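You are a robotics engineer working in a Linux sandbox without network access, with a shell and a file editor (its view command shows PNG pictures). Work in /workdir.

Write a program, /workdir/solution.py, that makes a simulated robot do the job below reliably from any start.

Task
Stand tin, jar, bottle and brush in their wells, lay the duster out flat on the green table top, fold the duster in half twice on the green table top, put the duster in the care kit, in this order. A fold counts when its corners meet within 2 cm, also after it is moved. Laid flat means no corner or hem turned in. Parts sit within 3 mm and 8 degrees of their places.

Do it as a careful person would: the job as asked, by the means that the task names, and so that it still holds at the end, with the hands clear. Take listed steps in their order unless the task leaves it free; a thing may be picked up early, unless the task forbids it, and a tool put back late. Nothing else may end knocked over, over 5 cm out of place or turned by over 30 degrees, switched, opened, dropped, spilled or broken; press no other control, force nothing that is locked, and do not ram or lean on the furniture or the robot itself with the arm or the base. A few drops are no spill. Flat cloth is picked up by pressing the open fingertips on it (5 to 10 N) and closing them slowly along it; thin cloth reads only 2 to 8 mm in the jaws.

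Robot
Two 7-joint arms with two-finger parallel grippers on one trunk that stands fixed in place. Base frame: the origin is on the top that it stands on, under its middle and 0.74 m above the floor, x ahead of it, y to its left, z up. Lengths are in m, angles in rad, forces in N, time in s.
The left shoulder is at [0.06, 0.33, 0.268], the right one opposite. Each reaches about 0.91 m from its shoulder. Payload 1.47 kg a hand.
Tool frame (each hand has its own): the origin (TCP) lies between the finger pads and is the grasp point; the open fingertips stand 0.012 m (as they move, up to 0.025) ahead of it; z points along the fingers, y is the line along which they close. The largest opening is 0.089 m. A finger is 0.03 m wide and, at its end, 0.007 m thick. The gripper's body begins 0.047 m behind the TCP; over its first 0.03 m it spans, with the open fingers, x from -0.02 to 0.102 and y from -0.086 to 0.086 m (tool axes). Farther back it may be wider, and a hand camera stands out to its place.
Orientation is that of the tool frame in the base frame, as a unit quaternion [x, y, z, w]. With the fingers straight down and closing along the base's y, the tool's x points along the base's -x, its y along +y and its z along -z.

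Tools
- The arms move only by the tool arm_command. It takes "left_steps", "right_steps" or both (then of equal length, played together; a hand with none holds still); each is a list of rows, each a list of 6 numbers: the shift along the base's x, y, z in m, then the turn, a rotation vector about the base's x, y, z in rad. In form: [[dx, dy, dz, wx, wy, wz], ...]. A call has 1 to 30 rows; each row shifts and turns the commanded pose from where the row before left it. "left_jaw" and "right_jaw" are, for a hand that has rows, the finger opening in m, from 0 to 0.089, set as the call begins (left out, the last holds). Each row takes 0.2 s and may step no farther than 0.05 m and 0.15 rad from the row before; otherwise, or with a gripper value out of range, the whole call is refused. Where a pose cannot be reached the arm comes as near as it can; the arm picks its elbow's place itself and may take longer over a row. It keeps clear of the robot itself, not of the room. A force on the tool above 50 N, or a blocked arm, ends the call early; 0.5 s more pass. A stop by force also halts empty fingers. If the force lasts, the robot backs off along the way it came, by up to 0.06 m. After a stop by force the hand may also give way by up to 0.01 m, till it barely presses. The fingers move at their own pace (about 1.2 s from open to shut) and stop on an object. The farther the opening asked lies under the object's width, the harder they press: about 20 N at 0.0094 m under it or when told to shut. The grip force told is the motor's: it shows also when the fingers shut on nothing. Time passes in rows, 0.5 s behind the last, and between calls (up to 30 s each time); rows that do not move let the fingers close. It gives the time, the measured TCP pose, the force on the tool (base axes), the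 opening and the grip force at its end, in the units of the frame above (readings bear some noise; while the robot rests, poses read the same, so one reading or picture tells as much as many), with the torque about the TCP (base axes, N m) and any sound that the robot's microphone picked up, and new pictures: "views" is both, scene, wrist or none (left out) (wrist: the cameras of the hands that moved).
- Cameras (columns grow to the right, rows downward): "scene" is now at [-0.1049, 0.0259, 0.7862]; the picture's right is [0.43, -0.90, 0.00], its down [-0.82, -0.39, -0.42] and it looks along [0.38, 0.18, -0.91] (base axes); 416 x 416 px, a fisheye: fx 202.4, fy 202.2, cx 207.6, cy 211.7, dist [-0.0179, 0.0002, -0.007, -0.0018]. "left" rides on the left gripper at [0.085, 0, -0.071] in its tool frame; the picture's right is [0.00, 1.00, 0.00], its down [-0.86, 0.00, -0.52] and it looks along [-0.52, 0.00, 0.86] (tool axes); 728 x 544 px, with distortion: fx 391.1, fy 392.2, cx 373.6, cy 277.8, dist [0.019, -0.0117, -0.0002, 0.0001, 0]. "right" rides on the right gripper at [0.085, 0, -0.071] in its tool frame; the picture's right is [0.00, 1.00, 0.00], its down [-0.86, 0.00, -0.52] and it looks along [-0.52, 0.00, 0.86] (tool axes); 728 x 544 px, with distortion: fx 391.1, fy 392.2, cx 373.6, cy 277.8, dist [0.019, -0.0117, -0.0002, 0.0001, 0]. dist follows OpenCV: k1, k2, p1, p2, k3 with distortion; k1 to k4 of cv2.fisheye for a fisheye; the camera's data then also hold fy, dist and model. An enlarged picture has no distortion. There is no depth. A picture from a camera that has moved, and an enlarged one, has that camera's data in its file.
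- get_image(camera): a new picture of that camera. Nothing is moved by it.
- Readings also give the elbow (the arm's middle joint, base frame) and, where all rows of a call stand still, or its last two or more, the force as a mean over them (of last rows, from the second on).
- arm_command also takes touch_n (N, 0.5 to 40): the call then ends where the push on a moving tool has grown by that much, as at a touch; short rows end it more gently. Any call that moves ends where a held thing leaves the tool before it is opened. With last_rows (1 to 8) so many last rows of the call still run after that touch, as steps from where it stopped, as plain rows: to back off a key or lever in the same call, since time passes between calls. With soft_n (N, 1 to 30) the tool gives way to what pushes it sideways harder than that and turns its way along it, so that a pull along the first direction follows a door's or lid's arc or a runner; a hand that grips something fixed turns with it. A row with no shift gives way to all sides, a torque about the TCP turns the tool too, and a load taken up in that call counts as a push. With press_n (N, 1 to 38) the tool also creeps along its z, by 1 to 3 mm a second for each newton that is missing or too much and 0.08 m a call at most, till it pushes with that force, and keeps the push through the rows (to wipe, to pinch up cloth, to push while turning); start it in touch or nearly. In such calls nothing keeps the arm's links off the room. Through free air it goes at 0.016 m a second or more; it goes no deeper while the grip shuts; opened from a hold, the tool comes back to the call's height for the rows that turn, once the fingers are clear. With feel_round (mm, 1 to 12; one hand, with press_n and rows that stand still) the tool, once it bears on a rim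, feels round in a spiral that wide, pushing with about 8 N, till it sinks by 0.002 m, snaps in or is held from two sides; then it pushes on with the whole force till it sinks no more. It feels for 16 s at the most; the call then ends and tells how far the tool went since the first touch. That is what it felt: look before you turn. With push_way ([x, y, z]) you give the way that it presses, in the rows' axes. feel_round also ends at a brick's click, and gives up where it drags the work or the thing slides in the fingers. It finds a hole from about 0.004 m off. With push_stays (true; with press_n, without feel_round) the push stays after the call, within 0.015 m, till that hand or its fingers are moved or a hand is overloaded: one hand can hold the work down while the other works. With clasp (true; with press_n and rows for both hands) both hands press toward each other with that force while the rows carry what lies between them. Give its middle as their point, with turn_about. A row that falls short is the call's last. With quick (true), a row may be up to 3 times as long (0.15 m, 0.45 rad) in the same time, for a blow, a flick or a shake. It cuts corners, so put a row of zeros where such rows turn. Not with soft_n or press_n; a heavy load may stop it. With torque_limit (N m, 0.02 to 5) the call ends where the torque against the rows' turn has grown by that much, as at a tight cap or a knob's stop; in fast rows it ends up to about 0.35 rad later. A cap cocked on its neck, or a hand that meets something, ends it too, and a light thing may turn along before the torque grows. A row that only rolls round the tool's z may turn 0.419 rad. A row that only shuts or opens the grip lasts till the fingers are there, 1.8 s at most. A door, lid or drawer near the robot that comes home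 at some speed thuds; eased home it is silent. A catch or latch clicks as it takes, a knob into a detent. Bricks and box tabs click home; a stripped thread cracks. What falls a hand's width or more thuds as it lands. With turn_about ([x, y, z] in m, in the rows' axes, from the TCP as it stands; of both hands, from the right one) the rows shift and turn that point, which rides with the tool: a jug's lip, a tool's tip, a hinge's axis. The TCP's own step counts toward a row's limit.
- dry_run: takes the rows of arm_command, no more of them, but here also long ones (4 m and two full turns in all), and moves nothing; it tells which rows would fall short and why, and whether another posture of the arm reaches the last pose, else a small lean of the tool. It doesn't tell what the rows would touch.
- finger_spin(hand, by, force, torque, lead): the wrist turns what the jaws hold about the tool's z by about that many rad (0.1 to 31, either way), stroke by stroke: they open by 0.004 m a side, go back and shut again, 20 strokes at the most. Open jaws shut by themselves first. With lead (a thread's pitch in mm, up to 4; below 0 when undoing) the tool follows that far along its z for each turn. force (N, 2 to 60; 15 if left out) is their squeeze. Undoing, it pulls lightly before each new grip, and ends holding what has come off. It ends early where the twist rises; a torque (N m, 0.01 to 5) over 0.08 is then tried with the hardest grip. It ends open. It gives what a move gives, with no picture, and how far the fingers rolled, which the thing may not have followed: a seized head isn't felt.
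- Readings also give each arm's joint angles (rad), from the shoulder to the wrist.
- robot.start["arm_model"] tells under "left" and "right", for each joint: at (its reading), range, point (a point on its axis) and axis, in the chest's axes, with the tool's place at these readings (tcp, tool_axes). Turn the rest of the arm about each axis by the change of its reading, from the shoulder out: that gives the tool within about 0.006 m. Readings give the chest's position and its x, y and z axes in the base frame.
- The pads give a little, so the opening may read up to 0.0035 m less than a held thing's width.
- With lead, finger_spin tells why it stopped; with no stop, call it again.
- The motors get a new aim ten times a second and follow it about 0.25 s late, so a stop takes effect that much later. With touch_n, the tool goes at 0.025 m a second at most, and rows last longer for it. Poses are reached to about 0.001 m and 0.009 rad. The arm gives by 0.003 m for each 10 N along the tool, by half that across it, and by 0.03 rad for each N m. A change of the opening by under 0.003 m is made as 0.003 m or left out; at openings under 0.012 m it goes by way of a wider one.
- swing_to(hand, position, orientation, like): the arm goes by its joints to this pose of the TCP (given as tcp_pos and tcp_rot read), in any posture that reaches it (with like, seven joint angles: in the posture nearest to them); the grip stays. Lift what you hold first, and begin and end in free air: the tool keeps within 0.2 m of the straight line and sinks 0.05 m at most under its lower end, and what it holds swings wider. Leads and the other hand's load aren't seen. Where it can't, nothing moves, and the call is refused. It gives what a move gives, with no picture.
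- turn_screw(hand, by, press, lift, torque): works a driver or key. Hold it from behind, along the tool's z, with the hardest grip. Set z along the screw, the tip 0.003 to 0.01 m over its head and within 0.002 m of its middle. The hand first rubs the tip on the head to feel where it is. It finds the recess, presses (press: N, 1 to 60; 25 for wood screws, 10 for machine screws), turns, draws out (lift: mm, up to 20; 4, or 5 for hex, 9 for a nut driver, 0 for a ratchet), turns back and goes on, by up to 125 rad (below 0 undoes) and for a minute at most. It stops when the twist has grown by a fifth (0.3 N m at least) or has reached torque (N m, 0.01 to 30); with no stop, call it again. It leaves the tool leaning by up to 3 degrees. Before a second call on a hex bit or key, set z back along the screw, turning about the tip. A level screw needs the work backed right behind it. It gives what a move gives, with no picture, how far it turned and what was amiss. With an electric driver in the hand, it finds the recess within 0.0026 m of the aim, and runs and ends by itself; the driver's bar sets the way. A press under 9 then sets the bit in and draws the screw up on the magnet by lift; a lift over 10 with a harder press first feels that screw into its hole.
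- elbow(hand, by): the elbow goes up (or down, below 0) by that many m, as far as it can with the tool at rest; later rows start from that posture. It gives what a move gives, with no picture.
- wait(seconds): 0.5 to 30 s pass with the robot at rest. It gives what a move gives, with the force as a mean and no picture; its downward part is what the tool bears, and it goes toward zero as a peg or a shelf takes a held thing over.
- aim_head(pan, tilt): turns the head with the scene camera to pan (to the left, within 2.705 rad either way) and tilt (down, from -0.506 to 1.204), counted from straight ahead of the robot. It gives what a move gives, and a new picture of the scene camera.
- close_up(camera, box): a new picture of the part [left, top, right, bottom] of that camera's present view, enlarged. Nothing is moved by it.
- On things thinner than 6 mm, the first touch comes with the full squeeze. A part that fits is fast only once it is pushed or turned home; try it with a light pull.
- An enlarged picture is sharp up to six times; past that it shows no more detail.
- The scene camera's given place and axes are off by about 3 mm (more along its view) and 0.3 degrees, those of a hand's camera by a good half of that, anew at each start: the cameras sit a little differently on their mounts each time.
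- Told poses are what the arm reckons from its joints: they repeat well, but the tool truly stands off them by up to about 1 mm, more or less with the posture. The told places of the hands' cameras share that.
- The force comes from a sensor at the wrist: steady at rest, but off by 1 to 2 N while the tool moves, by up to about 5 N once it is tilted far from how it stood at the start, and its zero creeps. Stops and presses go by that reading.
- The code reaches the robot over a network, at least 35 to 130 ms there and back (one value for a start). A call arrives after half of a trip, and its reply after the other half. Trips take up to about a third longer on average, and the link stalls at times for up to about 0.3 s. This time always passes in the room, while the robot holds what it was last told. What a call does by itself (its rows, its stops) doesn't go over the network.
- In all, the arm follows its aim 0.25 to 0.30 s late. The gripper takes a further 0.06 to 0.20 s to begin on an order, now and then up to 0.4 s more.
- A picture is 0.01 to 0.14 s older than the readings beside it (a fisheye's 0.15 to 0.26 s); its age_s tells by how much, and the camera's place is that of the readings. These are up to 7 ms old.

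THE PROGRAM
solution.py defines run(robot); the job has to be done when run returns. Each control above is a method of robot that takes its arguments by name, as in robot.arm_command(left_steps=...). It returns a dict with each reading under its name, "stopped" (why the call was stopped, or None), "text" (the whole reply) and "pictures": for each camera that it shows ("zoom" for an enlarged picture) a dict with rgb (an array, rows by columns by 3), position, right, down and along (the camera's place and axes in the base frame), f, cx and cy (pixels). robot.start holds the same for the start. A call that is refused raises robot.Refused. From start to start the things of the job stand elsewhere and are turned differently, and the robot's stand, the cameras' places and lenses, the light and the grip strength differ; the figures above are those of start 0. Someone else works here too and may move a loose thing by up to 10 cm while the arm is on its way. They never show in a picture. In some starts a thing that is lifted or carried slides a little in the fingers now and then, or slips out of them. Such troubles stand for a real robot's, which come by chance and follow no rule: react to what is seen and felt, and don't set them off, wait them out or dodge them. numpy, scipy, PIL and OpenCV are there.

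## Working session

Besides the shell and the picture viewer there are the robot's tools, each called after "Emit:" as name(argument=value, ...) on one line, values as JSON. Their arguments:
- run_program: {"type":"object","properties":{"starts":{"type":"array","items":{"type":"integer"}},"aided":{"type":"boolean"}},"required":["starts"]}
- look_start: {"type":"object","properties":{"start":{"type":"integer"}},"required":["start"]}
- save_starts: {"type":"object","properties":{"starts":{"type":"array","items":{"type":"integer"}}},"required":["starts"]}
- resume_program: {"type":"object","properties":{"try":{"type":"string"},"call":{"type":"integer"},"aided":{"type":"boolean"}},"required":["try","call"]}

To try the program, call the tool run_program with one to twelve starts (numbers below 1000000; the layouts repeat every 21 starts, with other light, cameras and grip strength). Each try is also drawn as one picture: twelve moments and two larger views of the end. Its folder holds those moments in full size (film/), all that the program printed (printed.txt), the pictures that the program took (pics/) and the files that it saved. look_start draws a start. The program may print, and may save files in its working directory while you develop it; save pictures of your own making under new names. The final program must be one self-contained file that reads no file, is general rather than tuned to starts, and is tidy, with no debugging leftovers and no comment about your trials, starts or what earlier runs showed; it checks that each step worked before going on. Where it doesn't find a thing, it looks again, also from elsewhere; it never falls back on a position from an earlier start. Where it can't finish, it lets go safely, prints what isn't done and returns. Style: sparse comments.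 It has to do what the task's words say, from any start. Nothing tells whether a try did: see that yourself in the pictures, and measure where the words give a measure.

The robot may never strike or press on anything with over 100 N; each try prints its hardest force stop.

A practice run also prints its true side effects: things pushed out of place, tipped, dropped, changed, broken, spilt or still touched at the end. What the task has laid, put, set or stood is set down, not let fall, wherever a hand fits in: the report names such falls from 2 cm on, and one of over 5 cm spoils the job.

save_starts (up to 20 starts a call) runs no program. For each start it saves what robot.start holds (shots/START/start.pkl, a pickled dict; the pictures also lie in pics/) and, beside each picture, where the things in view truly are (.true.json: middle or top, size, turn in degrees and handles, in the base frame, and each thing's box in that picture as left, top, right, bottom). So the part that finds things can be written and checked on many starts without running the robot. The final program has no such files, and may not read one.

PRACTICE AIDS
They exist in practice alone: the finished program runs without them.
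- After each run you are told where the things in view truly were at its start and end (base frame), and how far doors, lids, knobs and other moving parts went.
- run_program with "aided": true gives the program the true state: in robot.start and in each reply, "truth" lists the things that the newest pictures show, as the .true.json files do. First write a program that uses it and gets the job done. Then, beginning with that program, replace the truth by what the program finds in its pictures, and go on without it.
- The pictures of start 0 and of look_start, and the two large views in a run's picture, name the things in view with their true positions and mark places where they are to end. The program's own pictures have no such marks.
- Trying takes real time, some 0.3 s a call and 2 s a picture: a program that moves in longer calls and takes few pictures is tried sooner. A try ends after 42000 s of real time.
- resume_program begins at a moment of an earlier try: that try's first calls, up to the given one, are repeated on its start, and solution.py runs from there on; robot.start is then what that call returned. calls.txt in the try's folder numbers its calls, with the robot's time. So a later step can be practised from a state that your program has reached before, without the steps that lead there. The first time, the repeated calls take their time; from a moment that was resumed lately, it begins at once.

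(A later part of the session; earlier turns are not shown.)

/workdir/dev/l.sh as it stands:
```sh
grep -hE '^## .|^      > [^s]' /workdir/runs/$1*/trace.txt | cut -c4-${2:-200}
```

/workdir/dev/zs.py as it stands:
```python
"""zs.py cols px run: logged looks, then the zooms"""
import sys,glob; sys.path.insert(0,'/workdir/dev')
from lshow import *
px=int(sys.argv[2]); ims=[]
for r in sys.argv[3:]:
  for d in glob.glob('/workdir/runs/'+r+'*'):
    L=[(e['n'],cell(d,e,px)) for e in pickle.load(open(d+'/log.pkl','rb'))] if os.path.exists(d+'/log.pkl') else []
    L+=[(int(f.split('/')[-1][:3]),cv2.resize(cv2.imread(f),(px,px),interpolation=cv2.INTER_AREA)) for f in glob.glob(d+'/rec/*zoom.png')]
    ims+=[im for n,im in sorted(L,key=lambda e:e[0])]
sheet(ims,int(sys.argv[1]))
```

Emit:
resume_program(try="058_start4", call=323, aided=true)

```text
start 4: the program ran to its end; ended at 664 s after 63 calls; force stops 0; side effects: none; picture: runs/092_start4/film.png
truly, at the start (base frame, m): care kit middle [0.46, -0.238, 0.015], turned 89.0 degrees; horsehair brush middle [0.238, -0.107, 0.018], turned 162.0 degrees; balm tin middle [0.263, -0.349, 0.014], turned -115.0 degrees; wax jar middle [0.166, -0.18, 0.021], turned 34.0 degrees; lotion bottle middle [0.327, 0.007, 0.042], turned 154.0 degrees; duster middle [0.32, 0.21, 0.016], its own corners [[0.358, 0.094, 0.001], [0.325, 0.194, 0.001], [0.223, 0.299, 0.001], [0.392, 0.233, 0.001]], 25% lying open; green table top top [0.25, 0.012, 0.0], turned 0.0 degrees; care kit top [0.461, -0.188, 0.005], turned 89.0 degrees
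truly, at the end (base frame, m): care kit middle [0.46, -0.238, 0.015], turned 89.0 degrees; horsehair brush middle [0.457, -0.337, 0.03], turned 179.0 degrees; balm tin middle [0.521, -0.327, 0.026], turned -112.0 degrees; wax jar middle [0.395, -0.314, 0.033], turned -23.0 degrees; lotion bottle middle [0.392, -0.36, 0.054], turned 11.0 degrees; duster middle [0.428, 0.123, 0.003], its own corners [[0.32, -0.049, 0.005], [0.265, 0.228, 0.001], [0.542, 0.296, 0.001], [0.58, 0.013, 0.001]], 93% lying open; green table top top [0.25, 0.012, 0.0], turned 0.0 degrees; care kit top [0.461, -0.188, 0.005], turned 89.0 degrees
```

```bash
cd /workdir; sed -i 's/^U,V,ANG,JAW=.*/U,V,ANG,JAW=0.052,0.02,0,0.044/' dev/x4.py; cp dev/x4.py solution.py
```

```text
(no output)
```

Emit:
resume_program(try="058_start4", call=323, aided=true)

```text
start 4: the program ran to its end; ended at 690 s after 64 calls; force stops 0; side effects: none; picture: runs/093_start4/film.png
truly, at the start (base frame, m): care kit middle [0.46, -0.238, 0.015], turned 89.0 degrees; horsehair brush middle [0.238, -0.107, 0.018], turned 162.0 degrees; balm tin middle [0.263, -0.349, 0.014], turned -115.0 degrees; wax jar middle [0.166, -0.18, 0.021], turned 34.0 degrees; lotion bottle middle [0.327, 0.007, 0.042], turned 154.0 degrees; duster middle [0.32, 0.21, 0.016], its own corners [[0.358, 0.094, 0.001], [0.325, 0.194, 0.001], [0.223, 0.299, 0.001], [0.392, 0.233, 0.001]], 25% lying open; green table top top [0.25, 0.012, 0.0], turned 0.0 degrees; care kit top [0.461, -0.188, 0.005], turned 89.0 degrees
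truly, at the end (base frame, m): care kit middle [0.46, -0.238, 0.015], turned 89.0 degrees; horsehair brush middle [0.457, -0.337, 0.03], turned 179.0 degrees; balm tin middle [0.521, -0.327, 0.026], turned -112.0 degrees; wax jar middle [0.395, -0.314, 0.033], turned -23.0 degrees; lotion bottle middle [0.392, -0.36, 0.054], turned 11.0 degrees; duster middle [0.414, 0.131, 0.004], its own corners [[0.288, -0.003, 0.004], [0.311, 0.277, 0.001], [0.368, 0.223, 0.001], [0.509, 0.024, 0.005]], 66% lying open; green table top top [0.25, 0.012, 0.0], turned 0.0 degrees; care kit top [0.461, -0.188, 0.005], turned 89.0 degrees
```

```bash
cd /workdir; sed -i 's/^U,V,ANG,JAW=.*/U,V,ANG,JAW=0.038,0.038,45,0.044/' dev/x4.py; cp dev/x4.py solution.py
```

```text
(no output)
```

Emit:
resume_program(try="058_start4", call=323, aided=true)

```text
start 4: the program ran to its end; ended at 684 s after 60 calls; force stops 0; side effects: none; picture: runs/094_start4/film.png
truly, at the start (base frame, m): care kit middle [0.46, -0.238, 0.015], turned 89.0 degrees; horsehair brush middle [0.238, -0.107, 0.018], turned 162.0 degrees; balm tin middle [0.263, -0.349, 0.014], turned -115.0 degrees; wax jar middle [0.166, -0.18, 0.021], turned 34.0 degrees; lotion bottle middle [0.327, 0.007, 0.042], turned 154.0 degrees; duster middle [0.32, 0.21, 0.016], its own corners [[0.358, 0.094, 0.001], [0.325, 0.194, 0.001], [0.223, 0.299, 0.001], [0.392, 0.233, 0.001]], 25% lying open; green table top top [0.25, 0.012, 0.0], turned 0.0 degrees; care kit top [0.461, -0.188, 0.005], turned 89.0 degrees
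truly, at the end (base frame, m): care kit middle [0.46, -0.238, 0.015], turned 89.0 degrees; horsehair brush middle [0.457, -0.337, 0.03], turned 179.0 degrees; balm tin middle [0.521, -0.327, 0.026], turned -112.0 degrees; wax jar middle [0.395, -0.314, 0.033], turned -23.0 degrees; lotion bottle middle [0.392, -0.36, 0.054], turned 11.0 degrees; duster middle [0.42, 0.129, 0.003], its own corners [[0.302, -0.037, 0.005], [0.265, 0.241, 0.001], [0.526, 0.297, 0.003], [0.541, 0.036, 0.001]], 91% lying open; green table top top [0.25, 0.012, 0.0], turned 0.0 degrees; care kit top [0.461, -0.188, 0.005], turned 89.0 degrees
```

```bash
cd /workdir; for n in 092 093 094; do sh dev/l.sh $n | grep -v '^look'; done; python dev/zs.py 5 230 092 093 094
```

```text
(0.03, 0.03, -45, 0.044) 4/4 13/1 2/1 1/1 [285. 287. 285. 292.]
pinched n= 10 [0.0024, 0.0]
pinched n= 17 [0.0105]
after 3/5 11/1 4/1 1/1 [282. 285. 284. 289.]
pinched n= 43 [0.0024, 0.0]
pinched n= 50 [0.0116]
after 4/5 11/1 6/1 1/1 [282. 285. 286. 267.]
(0.052, 0.02, 0, 0.044) 4/4 13/1 2/1 1/1 [285. 287. 285. 292.]
pinched n= 13 [0.002, 0.0068]
after 5/4 11/1 30/1 48/1 [283. 170. 262. 258.]
pinched n= 42 [0.0, 0.0017]
pinched n= 51 [0.002]
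after 3/4 12/1 88/1 43/5 [281.  79. 244. 223.]
(0.038, 0.038, 45, 0.044) 4/4 13/1 2/1 1/1 [285. 287. 285. 292.]
pinched n= 12 [0.002, 0.0]
pinched n= 21 [0.0027]
after 4/4 14/1 12/3 26/1 [282. 256. 278. 260.]
pinched n= 47 [0.002, 0.002]
after 3/5 13/1 5/3 37/1 [280. 267. 261. 250.]
```

View /workdir/viz/m.png

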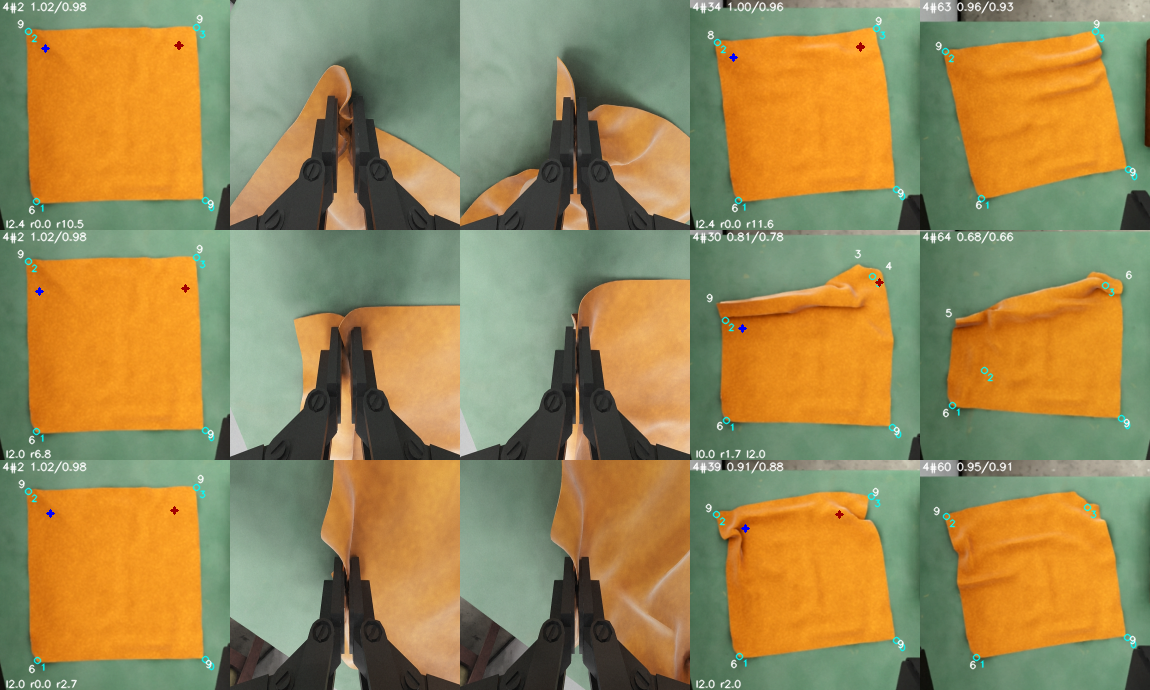

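```bash
cd /workdir; wc -l src/*.py; cat src/10_head.py src/20_arm.py src/30_rig.py
```

```text
  108 src/10_head.py
  139 src/20_arm.py
  267 src/30_rig.py
  173 src/40_view.py
  135 src/45_models.py
  146 src/50_lookout.py
  278 src/60_items.py
  160 src/65_outline.py
  189 src/70_hands.py
  206 src/80_flatten.py
  193 src/85_fold.py
    7 src/90_run.py
 2001 total
"""Pack a leather care kit: four things into their wells, then the duster laid flat, folded twice and put in."""
import copy
import functools
import itertools

import cv2
import numpy as np
from scipy import ndimage
from scipy.optimize import least_squares
from scipy.spatial.distance import cdist
from scipy.spatial.transform import Rotation

HANDS = ("left", "right")
UP = np.array([0.0, 0.0, 1.0])
STILL = [0.0] * 6


class Retry(Exception):
    """A step went wrong in a way that a new look may mend."""


class GiveUp(Exception):
    """The job cannot be finished."""


def other(hand):
    return "right" if hand == "left" else "left"


def wrap(angle):
    return (angle + np.pi) % (2 * np.pi) - np.pi


def norm(v):
    return float(np.linalg.norm(v))


def unit(v):
    return np.asarray(v, float) / (np.linalg.norm(v, axis=-1, keepdims=True) + 1e-12)


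def heading(angle):
    return np.array([np.cos(angle), np.sin(angle)])


def angle_of(v):
    return float(np.arctan2(v[1], v[0]))


def perp(v):
    v = np.asarray(v)
    return np.stack([-v[..., 1], v[..., 0]], -1)


def cross2(a, b):
    return a[..., 0] * b[..., 1] - a[..., 1] * b[..., 0]


def at(xy, z):
    xy = np.asarray(xy, float)[..., :2]
    return np.concatenate([xy, np.broadcast_to(z, xy.shape[:-1])[..., None]], -1)


def turned(rotvec):
    return cv2.Rodrigues(np.asarray(rotvec, float))[0]


def rotvec_of(R):
    return Rotation.from_matrix(R).as_rotvec()


def placed(points, pose):
    """Points of a thing's own frame, for the thing at pose (x, y, yaw)."""
    points = np.array(points, float)
    points[..., :2] = points[..., :1] * heading(pose[2]) + points[..., 1:2] * perp(heading(pose[2])) + pose[:2]
    return points


def local(points, pose):
    d = np.asarray(points, float)[..., :2] - pose[:2]
    return np.stack([d @ heading(pose[2]), d @ perp(heading(pose[2]))], -1)


def down(yaw, pitch=0.0):
    """Fingers down, the camera's side toward yaw; pitch tips the fingers toward that side."""
    return turned(yaw * UP) @ turned([0, -pitch, 0]) @ np.diag([1.0, -1.0, -1.0])


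def upright(xy, yaw=0.0, z=0.0):
    return at(xy, z), turned(yaw * UP)


def lean(R):
    return float(np.arccos(np.clip(abs(R[2, 2]), 0, 1)))


def compose(a, b):
    return a[0] + a[1] @ b[0], a[1] @ b[1]


def inverse(a):
    return -a[1].T @ a[0], a[1].T


def tip_length(opening):
    return np.sqrt(0.055 ** 2 - (opening / 2 - 0.009) ** 2) - 0.03


# ---------------------------------------------------------------- arms and clearance

def beads(*bars):
    """Spheres (x, y, z, radius) along bars given as (start, end, radius, count)."""
    return np.vstack([np.c_[np.linspace(a, b, n), np.full(n, r)] for a, b, r, n in bars])


def hand_spheres(p, R, opening):
    w, tip = opening / 2, tip_length(opening)
    bars = [((0.045, 0, -0.095), (0.075, 0, -0.078), 0.01, 3), ((0.086, 0, -0.066), (0.086, 0, -0.066), 0.021, 1),
            ((0, -0.02, -0.105), (0, 0.02, -0.105), 0.04, 2)]
    for s in (-1, 1):
        bars += [((-0.011, s * (w + 0.003), tip - 0.004), (0.011, s * (w + 0.003), tip - 0.004), 0.004, 4),
                 ((-0.008, s * (w + 0.006), tip - 0.02), (0.008, s * (w + 0.006), tip - 0.02), 0.008, 2),
                 ((0, s * (w + 0.012), tip - 0.04), (0, s * (w + 0.024), tip - 0.064), 0.015, 3),
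                 ((0, s * (w / 2 + 0.044), -0.068), (0, s * 0.045, -0.09), 0.018, 2)]
    s = beads(*bars)
    s[:, :3] = s[:, :3] @ R.T + p
    return s


TRUNK = beads(((0, 0, 0.03), (0, 0, 0.09), 0.05, 3), ((0.04, 0, 0.12), (0.04, 0, 0.12), 0.035, 1),
              ((-0.005, 0, 0.13), (-0.11, 0, 0.76), 0.028, 18))
ARM_BEADS = 27
LENS = np.array([0.085, 0.0, -0.071])


def gap(a, b):
    return float((cdist(a[:, :3], b[:, :3]) - a[:, 3:] - b[:, 3]).min()) if len(a) and len(b) else 1.0


class Arm:
    def __init__(self, model, chest):
        self.q0, self.limits = np.array(model["at"]), np.array(model["range"])
        self.points, self.axes = np.array(model["point"]) + chest, unit(model["axis"])
        self.tcp = np.array(model["tcp"]) + chest
        self.tool = Rotation.from_matrix(np.array(model["tool_axes"]).T).as_matrix()
        self.shoulder = self.points[1]
        self.side = np.sign(self.shoulder[1])

    def fk(self, q):
        R, t, P, A = np.eye(3), np.zeros(3), np.empty((7, 3)), np.empty((7, 3))
        for i in range(7):
            P[i], A[i] = R @ self.points[i] + t, R @ self.axes[i]
            R = R @ turned(self.axes[i] * (q[i] - self.q0[i]))
            t = P[i] - R @ self.points[i]
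        return R @ self.tcp + t, R @ self.tool, P, A

    def bearing(self, p):
        return angle_of(np.asarray(p)[:2] - self.shoulder[:2])

    def reach(self, p):
        return norm(np.asarray(p)[:2] - self.shoulder[:2])

    def converge(self, q, p, R, swivel=None, rounds=6):
        """Least joint motion from q to the pose; with swivel, the elbow leans that far toward the trunk."""
        for _ in range(rounds):
            p0, R0, P, A = self.fk(q)
            J = np.vstack([np.cross(A, p0 - P).T, 0.3 * A.T])
            e = np.r_[p - p0, 0.3 * cv2.Rodrigues(R @ R0.T)[0].ravel()]
            if swivel is not None:
                ahead = unit(P[5] - P[1])
                normal = turned(self.side * swivel * ahead) @ unit(np.cross(UP, ahead))
                J = np.vstack([J, 0.3 * (np.cross(A, P[3] - P) @ normal) * (np.arange(7) < 3)])
                e = np.r_[e, -0.2 * normal @ (P[3] - P[1])]
            if norm(e) < 3e-4:
                return q
            dq = J.T @ np.linalg.solve(J @ J.T + 1e-5 * np.eye(len(e)), e)
            q = q + dq * min(1.0, 0.4 / np.abs(dq).max())
        return None

    def posture(self, p, R, swivel):
        """Elbow-up joint angles for a pose, or None."""
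        wrist = p - 0.247 * R[:, 2]
        far = np.clip(self.reach(wrist) / 0.65, 0, 1)
        q = np.array([-self.side * self.bearing(wrist), 1.6 * far ** 2 - 0.7, 0.0, 2.9 - 1.7 * far, 0.0, 1.0, 0.0])
        q[6] = rotvec_of(self.fk(q)[1].T @ R)[2] * np.sign(self.axes[6] @ self.tool[:, 2])
        q = self.converge(q, p, R, swivel, 30)
        if q is None:
            return None
        q = np.r_[wrap(q[:3]), q[3], wrap(q[4]), q[5], wrap(q[6])]
        flipped = np.r_[wrap(q[0] + np.pi), -q[1], wrap(q[2] + np.pi), q[3:]]
        return min((q, flipped), key=lambda v: abs(v[0]) + abs(v[2]))

    def swivel(self, q):
        P = self.fk(q)[2]
        ahead = unit(P[5] - P[1])
        aside = unit(np.cross(UP, ahead))
        return self.side * np.arctan2((P[1] - P[3]) @ aside, (P[3] - P[1]) @ np.cross(ahead, aside))

    def tucked(self, q):
        """With the upper arm near upright, the left elbow could swing out to the wall: a posture farther in, or None."""
        if self.side > 0 and abs(q[1]) < 0.4 and self.swivel(q) > 0.15:
            return self.converge(q, *self.fk(q)[:2], self.swivel(q) + 0.2 + 0.7 * (0.4 - abs(q[1])), 20)

    def advance(self, q, p, R):
        tucked = self.tucked(q)
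        return self.converge(q if tucked is None else tucked, p, R)

    def slack(self, q):
        return float(min((q - self.limits[:, 0]).min(), (self.limits[:, 1] - q).min(), q[3] - 0.5, 3.13 - q[3]))

    def spheres(self, q, opening):
        """Spheres of the upper arm, of the forearm and of the hand."""
        p, R, P, A = self.fk(q)
        S, E, W = P[1], P[3], P[5]
        up, fore = unit(P[2] - S), A[4] * np.sign(A[4] @ (W - E))
        s, e, bend = -0.095 * self.side * A[1], 0.095 * self.side * A[3], W - 0.26 * fore
        upper = beads((at(S, 0.04), S, 0.048, 6), (S + s, S + s + 0.11 * up, 0.046, 3),
                      (S + 0.13 * up, E, 0.048, 4), (E + e / 2, E + e, 0.046, 2))
        lower = beads((bend + e, bend, 0.045, 3), (W - 0.2 * fore, W, 0.044, 5),
                      (P[6] - 0.09 * R[:, 2], P[6] + 0.02 * R[:, 2], 0.041, 4))
        return upper, lower, hand_spheres(p, R, opening)


def line(start, *stops, step=0.04, turn=0.13, long_way=False, least=1):
    """Poses along straight legs, without the start; long_way turns the other way about the vertical."""
    poses, (p0, R0) = [], start
    for p, R in stops:
        yaw = wrap(angle_of(R[:, 1]) - angle_of(R0[:, 1]))
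        if long_way and abs(yaw) > 0.5:
            yaw -= 2 * np.pi * np.sign(yaw)
        rest = rotvec_of(turned(-yaw * UP) @ R @ R0.T)
        n = int(max(least, np.ceil(norm(p - p0) / step), np.ceil((np.hypot(yaw, norm(rest)) + abs(rest[2])) / turn)))
        poses += [(p0 + (p - p0) * t, turned(yaw * t * UP) @ turned(rest * t) @ R0) for t in np.arange(1, n + 1) / n]
        p0, R0 = p, R
    return poses


def together(start, *stops, **pace):
    """Paths of equal length for the hands of these {hand: pose} stops."""
    paths = {hand: [] for hand in start}
    for a, b in zip((start,) + stops, stops):
        count = max(len(line(a[hand], b[hand], **pace)) for hand in start)
        for hand in start:
            paths[hand] += line(a[hand], b[hand], least=count, **pace)
    return paths


KIT_HALF, KIT_TOP = np.array([0.1525, 0.102]), 0.03
TRAY, TRAY_HALF, TRAY_FLOOR = np.array([0.0505, 0.0]), np.array([0.095, 0.095]), 0.005
INSERT, INSERT_HALF, INSERT_TOP = np.array([-0.0985, 0.0]), np.array([0.047, 0.095]), 0.024
WELL_FLOOR, WELL_PLAY = 0.012, 0.00075


class Rig:
    """The robot, with what is known of the room and moves that keep clear of it."""

    def __init__(self, robot):
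        self.robot, self.state = robot, dict(robot.start)
        chest = np.array(self.state["chest position"])
        self.arms = {h: Arm(self.state["arm_model"][h], chest) for h in HANDS}
        self.aims = {hand: self.pose(hand) for hand in HANDS}
        self.table = None
        self.kit, self.berth, self.leeway = None, 0.0, 0.0
        self.things = {}

    def call(self, name, **arguments):
        reply = getattr(self.robot, name)(**arguments)
        self.state.update(reply)
        if "clock" in reply:
            for hand in HANDS:
                self.follow(hand, reply.get("stopped") or "press_n" in arguments)
        if "passed its limit" in reply["text"]:
            hand = "left" if "(left hand)" in reply["text"] else "right"
            self.things[f"bump {len(self.things)}"] = hand_spheres(*self.pose(hand), self.opening(hand))
            raise Retry(f"the {hand} hand met something")
        if "was blocked" in reply["text"]:
            raise Retry("an arm was blocked")
        return reply

    def follow(self, hand, lost):
        """Rows add to the commanded pose, and the readings scatter round it: keep a mean."""
        (p, R), (now, S) = self.aims[hand], self.pose(hand)
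        turn = rotvec_of(S @ R.T)
        share = 1.0 if lost or norm(now - p) > 0.0025 or norm(turn) > 0.02 else 0.25
        self.aims[hand] = p + share * (now - p), turned(share * turn) @ R

    def pose(self, hand):
        return np.array(self.state[hand + "_tcp_pos"]), Rotation.from_quat(self.state[hand + "_tcp_rot"]).as_matrix()

    def joints(self, hand):
        return np.array(self.state[hand + "_joint angles"])

    def opening(self, hand):
        return self.state[hand + "_opening"]

    def force(self, hand):
        return np.array(self.state[hand + "_contact_force"])

    def ground(self, s):
        """Height of what lies under each sphere."""
        if self.kit is None:
            return np.zeros(len(s))
        where, r = local(s, self.kit), s[:, 3:]
        height = np.where((np.abs(where) < KIT_HALF + r + self.berth).all(1), KIT_TOP, 0.0)
        height[(np.abs(where - TRAY) < TRAY_HALF - r).all(1)] = TRAY_FLOOR
        height[(np.abs(where - INSERT) < INSERT_HALF - r).all(1)] = INSERT_TOP
        return height

    def room(self, hand, q, opening, partner=None, ignore=None):
        """Spare clearance of a posture, below zero where it is too near to anything."""
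        arm = self.arms[hand]
        upper, lower, tool = arm.spheres(q, opening)
        if partner is None:
            partner = self.body(other(hand))
        moving = np.vstack([upper[5:], lower, tool])
        things = [s for name, s in self.things.items() if name != ignore]
        wide = min(self.table[3] - 0.005 - (moving[:, 1] + moving[:, 3]).max(),
                   gap(moving, TRUNK) - 0.015, gap(upper[5:], TRUNK) - 0.032, gap(moving, partner) - 0.01,
                   gap(tool, partner[:ARM_BEADS]) - 0.035, gap(moving[:-len(tool)], partner[ARM_BEADS:]) - 0.035,
                   gap(np.vstack([lower[3:], tool]), upper[:9]) - 0.01)
        return min(wide + self.leeway, (arm.slack(q) - 0.04) / 10,
                   (tool[:, :2] - tool[:, 3:] - [-0.06, min(self.table[2], -0.4) - 0.11]).min(),
                   self.table[1] + 0.12 - (tool[:, 0] + tool[:, 3]).max(),
                   gap(tool, np.vstack(things)) - 0.004 if things else 1.0,
                   (tool[:, 2] - tool[:, 3] * 0.9 - self.ground(tool)).min() + 0.002,
                   (lower[:, 2] - lower[:, 3]).min() - 0.05)

    def body(self, hand, q=None, opening=None):
        return np.vstack(self.arms[hand].spheres(self.joints(hand) if q is None else q,
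                                                 self.opening(hand) if opening is None else opening))

    def trace(self, hand, q, poses, opening, partner=None, ignore=None):
        """The postures along a path, or None if one is out of reach or too near to something."""
        partner = self.body(other(hand)) if partner is None else partner
        floor, postures = min(0.0, self.room(hand, q, opening, partner, ignore) - 0.001), []
        for p, R in poses:
            q = self.arms[hand].advance(q, p, R)
            if q is None or self.room(hand, q, opening, partner, ignore) < floor:
                return None
            postures.append(q)
        return postures

    def trace_both(self, paths, start=None, opening=0.01, strict=False, give=0.0):
        """The postures at the end of paths played together, or None."""
        def room():
            return min(self.room(hand, q[hand], opening, self.body(other(hand), q[other(hand)], opening)) for hand in paths)

        q = {hand: self.joints(hand) for hand in HANDS} | (start or {})
        floor = 0.0 if strict else min(-give, room() - 0.001)
        for poses in zip(*paths.values()):
            for hand, pose in zip(paths, poses):
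                q[hand] = self.arms[hand].advance(q[hand], *pose)
                if q[hand] is None:
                    return None
            if room() < floor:
                return None
        return q

    def postures(self, hand, p, R, opening, partner=None, ignore=None):
        for swivel in (0.8, 1.0, 0.55, 0.3, 0.0, -0.3) if hand == "left" else (0.0, -0.35, 0.35, -0.7, 0.7):
            q = self.arms[hand].posture(p, R, swivel)
            if q is None:
                return
            if self.room(hand, q, opening, partner, ignore) >= 0:
                yield q

    def set_elbow(self, hand, q):
        now, wanted = (self.arms[hand].fk(v)[2][3, 2] for v in (self.joints(hand), q))
        self.call("elbow", hand=hand, by=float(wanted - now))

    def rows_ahead(self, path):
        """Tuck the left elbow in if need be; gives how many poses of its path it can follow before it needs that again."""
        arm, q = self.arms["left"], self.joints("left")
        tucked = arm.tucked(q)
        if tucked is not None and self.room("left", tucked, self.opening("left")) > -0.01:
            self.set_elbow("left", tucked)
            q = self.joints("left")
        limit, slack = max(self.table[3], self.leftmost(q) + 0.002), min(-0.01, arm.slack(q) - 0.02)
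        for count, pose in enumerate(path, 1):
            q = arm.converge(q, *pose)
            if q is None or self.leftmost(q) > limit or arm.slack(q) < slack:
                if count == 1:
                    raise Retry("the left arm could meet the wall")
                return count - 1
            if arm.tucked(q) is not None:
                return count
        return len(path)

    def leftmost(self, q):
        spheres = self.body("left", q)[5:ARM_BEADS]
        return (spheres[:, 1] + spheres[:, 3]).max()

    def glide(self, paths, jaws=None, **options):
        """Follow poses with one hand or both; the paths are of equal length."""
        while True:
            count = self.rows_ahead(paths["left"][:30]) if "left" in paths else 30
            arguments = {hand + "_jaw": float(w) for hand, w in (jaws or {}).items()}
            for hand, path in paths.items():
                chain = [self.aims[hand]] + path[:count]
                rows = np.array([np.r_[b[0] - a[0], rotvec_of(b[1] @ a[1].T)] for a, b in zip(chain, chain[1:])])
                rows[0] /= max(1.0, norm(rows[0, :3]) / 0.0495, norm(rows[0, 3:]) / 0.149)
                arguments[hand + "_steps"], self.aims[hand] = rows.tolist(), chain[-1]
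            reply = self.call("arm_command", **arguments, **options)
            paths, jaws = {hand: path[count:] for hand, path in paths.items()}, None
            if reply["stopped"] or not all(paths.values()):
                return reply

    def move(self, hand, p, R=None, step=0.04, jaw=None, **options):
        start = self.aims[hand]
        path = line(start, (np.asarray(p, float), start[1] if R is None else R), step=step)
        return self.glide({hand: path}, None if jaw is None else {hand: jaw}, **options)

    def shift(self, hand, by, **options):
        return self.move(hand, self.aims[hand][0] + by, **options)

    def set_jaws(self, jaws, rows=1, **options):
        arguments = {hand + "_steps": [STILL] * rows for hand in jaws}
        return self.call("arm_command", **arguments, **{hand + "_jaw": float(w) for hand, w in jaws.items()}, **options)

    def arrived(self, hand, p, R, within=0.006):
        now = self.pose(hand)
        return norm(now[0] - p) < within and norm(rotvec_of(now[1] @ R.T)) < 0.06

    def travel(self, hand, p, R, jaw=None, suits=lambda q: True):
        """Take an empty hand to a pose, in a posture that suits what is to follow. False if there is no way."""
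        def go(*goal):
            return self.go_straight(hand, *goal) or self.go_by_joints(hand, *goal)

        def squeeze(*goal):
            self.leeway = 0.01
            try:
                return go(*goal)
            finally:
                self.leeway = 0.0

        arm, goal = self.arms[hand], (np.asarray(p, float), R, jaw, suits)
        if go(*goal):
            return True
        if not any(suits(q) for q in self.postures(hand, *goal[:2], jaw or self.opening(hand))):
            return False
        hubs = [(at(arm.shoulder[:2] + 0.36 * heading(way), 0.25), down(way)) for way in (arm.bearing(p), -0.2 * arm.side)]
        return (self.get_clear(hand) and go(*goal) or any(go(*hub) and go(*goal) for hub in hubs)
                or squeeze(*goal) or any(squeeze(*hub) and squeeze(*goal) for hub in hubs))

    def get_clear(self, hand):
        """Ease a cramped arm away from what it is near, by small moves. False if none was needed or found."""
        def room(q):
            return -1.0 if q is None else self.room(hand, q, self.opening(hand))

        arm, moved = self.arms[hand], False
        for _ in range(6):
            (p, R), q = self.aims[hand], self.joints(hand)
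            steps = [0.02 * unit(np.array(way)) for way in itertools.product((-1, 0, 1), (-1, 0, 1), (0, 1)) if any(way)]
            step = max(steps, key=lambda s: room(arm.converge(q, p + s, R)) + 0.05 * s[2])
            raised = arm.converge(q, p, R, arm.swivel(q) - np.clip(arm.swivel(q), -0.2, 0.2), 20)
            gains = [room(v) - room(q) for v in (arm.converge(q, p + step, R), raised)]
            if room(q) > 0.02 or max(gains) < 0.001:
                break
            moved = True
            if gains[0] > gains[1]:
                self.shift(hand, step)
            else:
                self.set_elbow(hand, raised)
        return moved

    def go_straight(self, hand, p, R, jaw=None, suits=lambda q: True):
        start, opening = self.pose(hand), max(self.opening(hand), jaw or 0.0)
        near = norm(start[0][:2] - p[:2]) < 0.03 and norm(rotvec_of(R @ start[1].T)) < 0.4
        for level, long_way in itertools.product((0.0,) * near + (0.14, 0.22), (False, True)):
            top = max(level, min(start[0][2], p[2]))
            stops = [(at(start[0], top), start[1])] * bool(start[0][2] < top - 0.005)
            stops += [(at(p, top), R)] * bool(p[2] < top - 0.005)
            path = line(start, *stops, (p, R), long_way=long_way)
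            postures = self.trace(hand, self.joints(hand), path, opening)
            if postures and self.room(hand, postures[-1], jaw or opening) >= 0 and suits(postures[-1]):
                self.glide({hand: path}, None if jaw is None else {hand: jaw})
                return self.arrived(hand, p, R) and suits(self.joints(hand))
        return False

    def go_by_joints(self, hand, p, R, jaw=None, suits=lambda q: True):
        opening = jaw or self.opening(hand)
        for level in (0.17, 0.24, 0.32):
            top = (at(p, max(p[2], level)), R)
            descent = line(top, (p, R))
            for q in self.postures(hand, *top, opening):
                postures = self.trace(hand, q, descent, opening)
                if postures and suits(postures[-1]) and self.swing(hand, q, *top, level):
                    if self.trace(hand, self.joints(hand), descent, opening):
                        self.move(hand, p, R, jaw=jaw)
                        return self.arrived(hand, p, R) and suits(self.joints(hand))
        return False

    def swing(self, hand, goal, p, R, level):
        start, opening, partner = self.pose(hand), self.opening(hand), self.body(other(hand))
        rise = line(start, (at(start[0], max(start[0][2], level)), start[1]))
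        postures = self.trace(hand, self.joints(hand), rise, opening)
        if not postures:
            return False
        q, arm = postures[-1], self.arms[hand]
        floor = min(0.0, self.room(hand, q, opening) - 0.002)
        for t in np.linspace(0, 1, 14):
            between = q + t * (goal - q)
            if self.room(hand, between, opening, partner) < floor or arm.fk(between)[0][2] < 0.13:
                return False
        if start[0][2] < level - 0.005:
            self.glide({hand: rise})
        try:
            self.call("swing_to", hand=hand, position=p.tolist(), like=goal.tolist(),
                      orientation=Rotation.from_matrix(R).as_quat().tolist())
        except self.robot.Refused:
            return False
        return self.arrived(hand, p, R)
```

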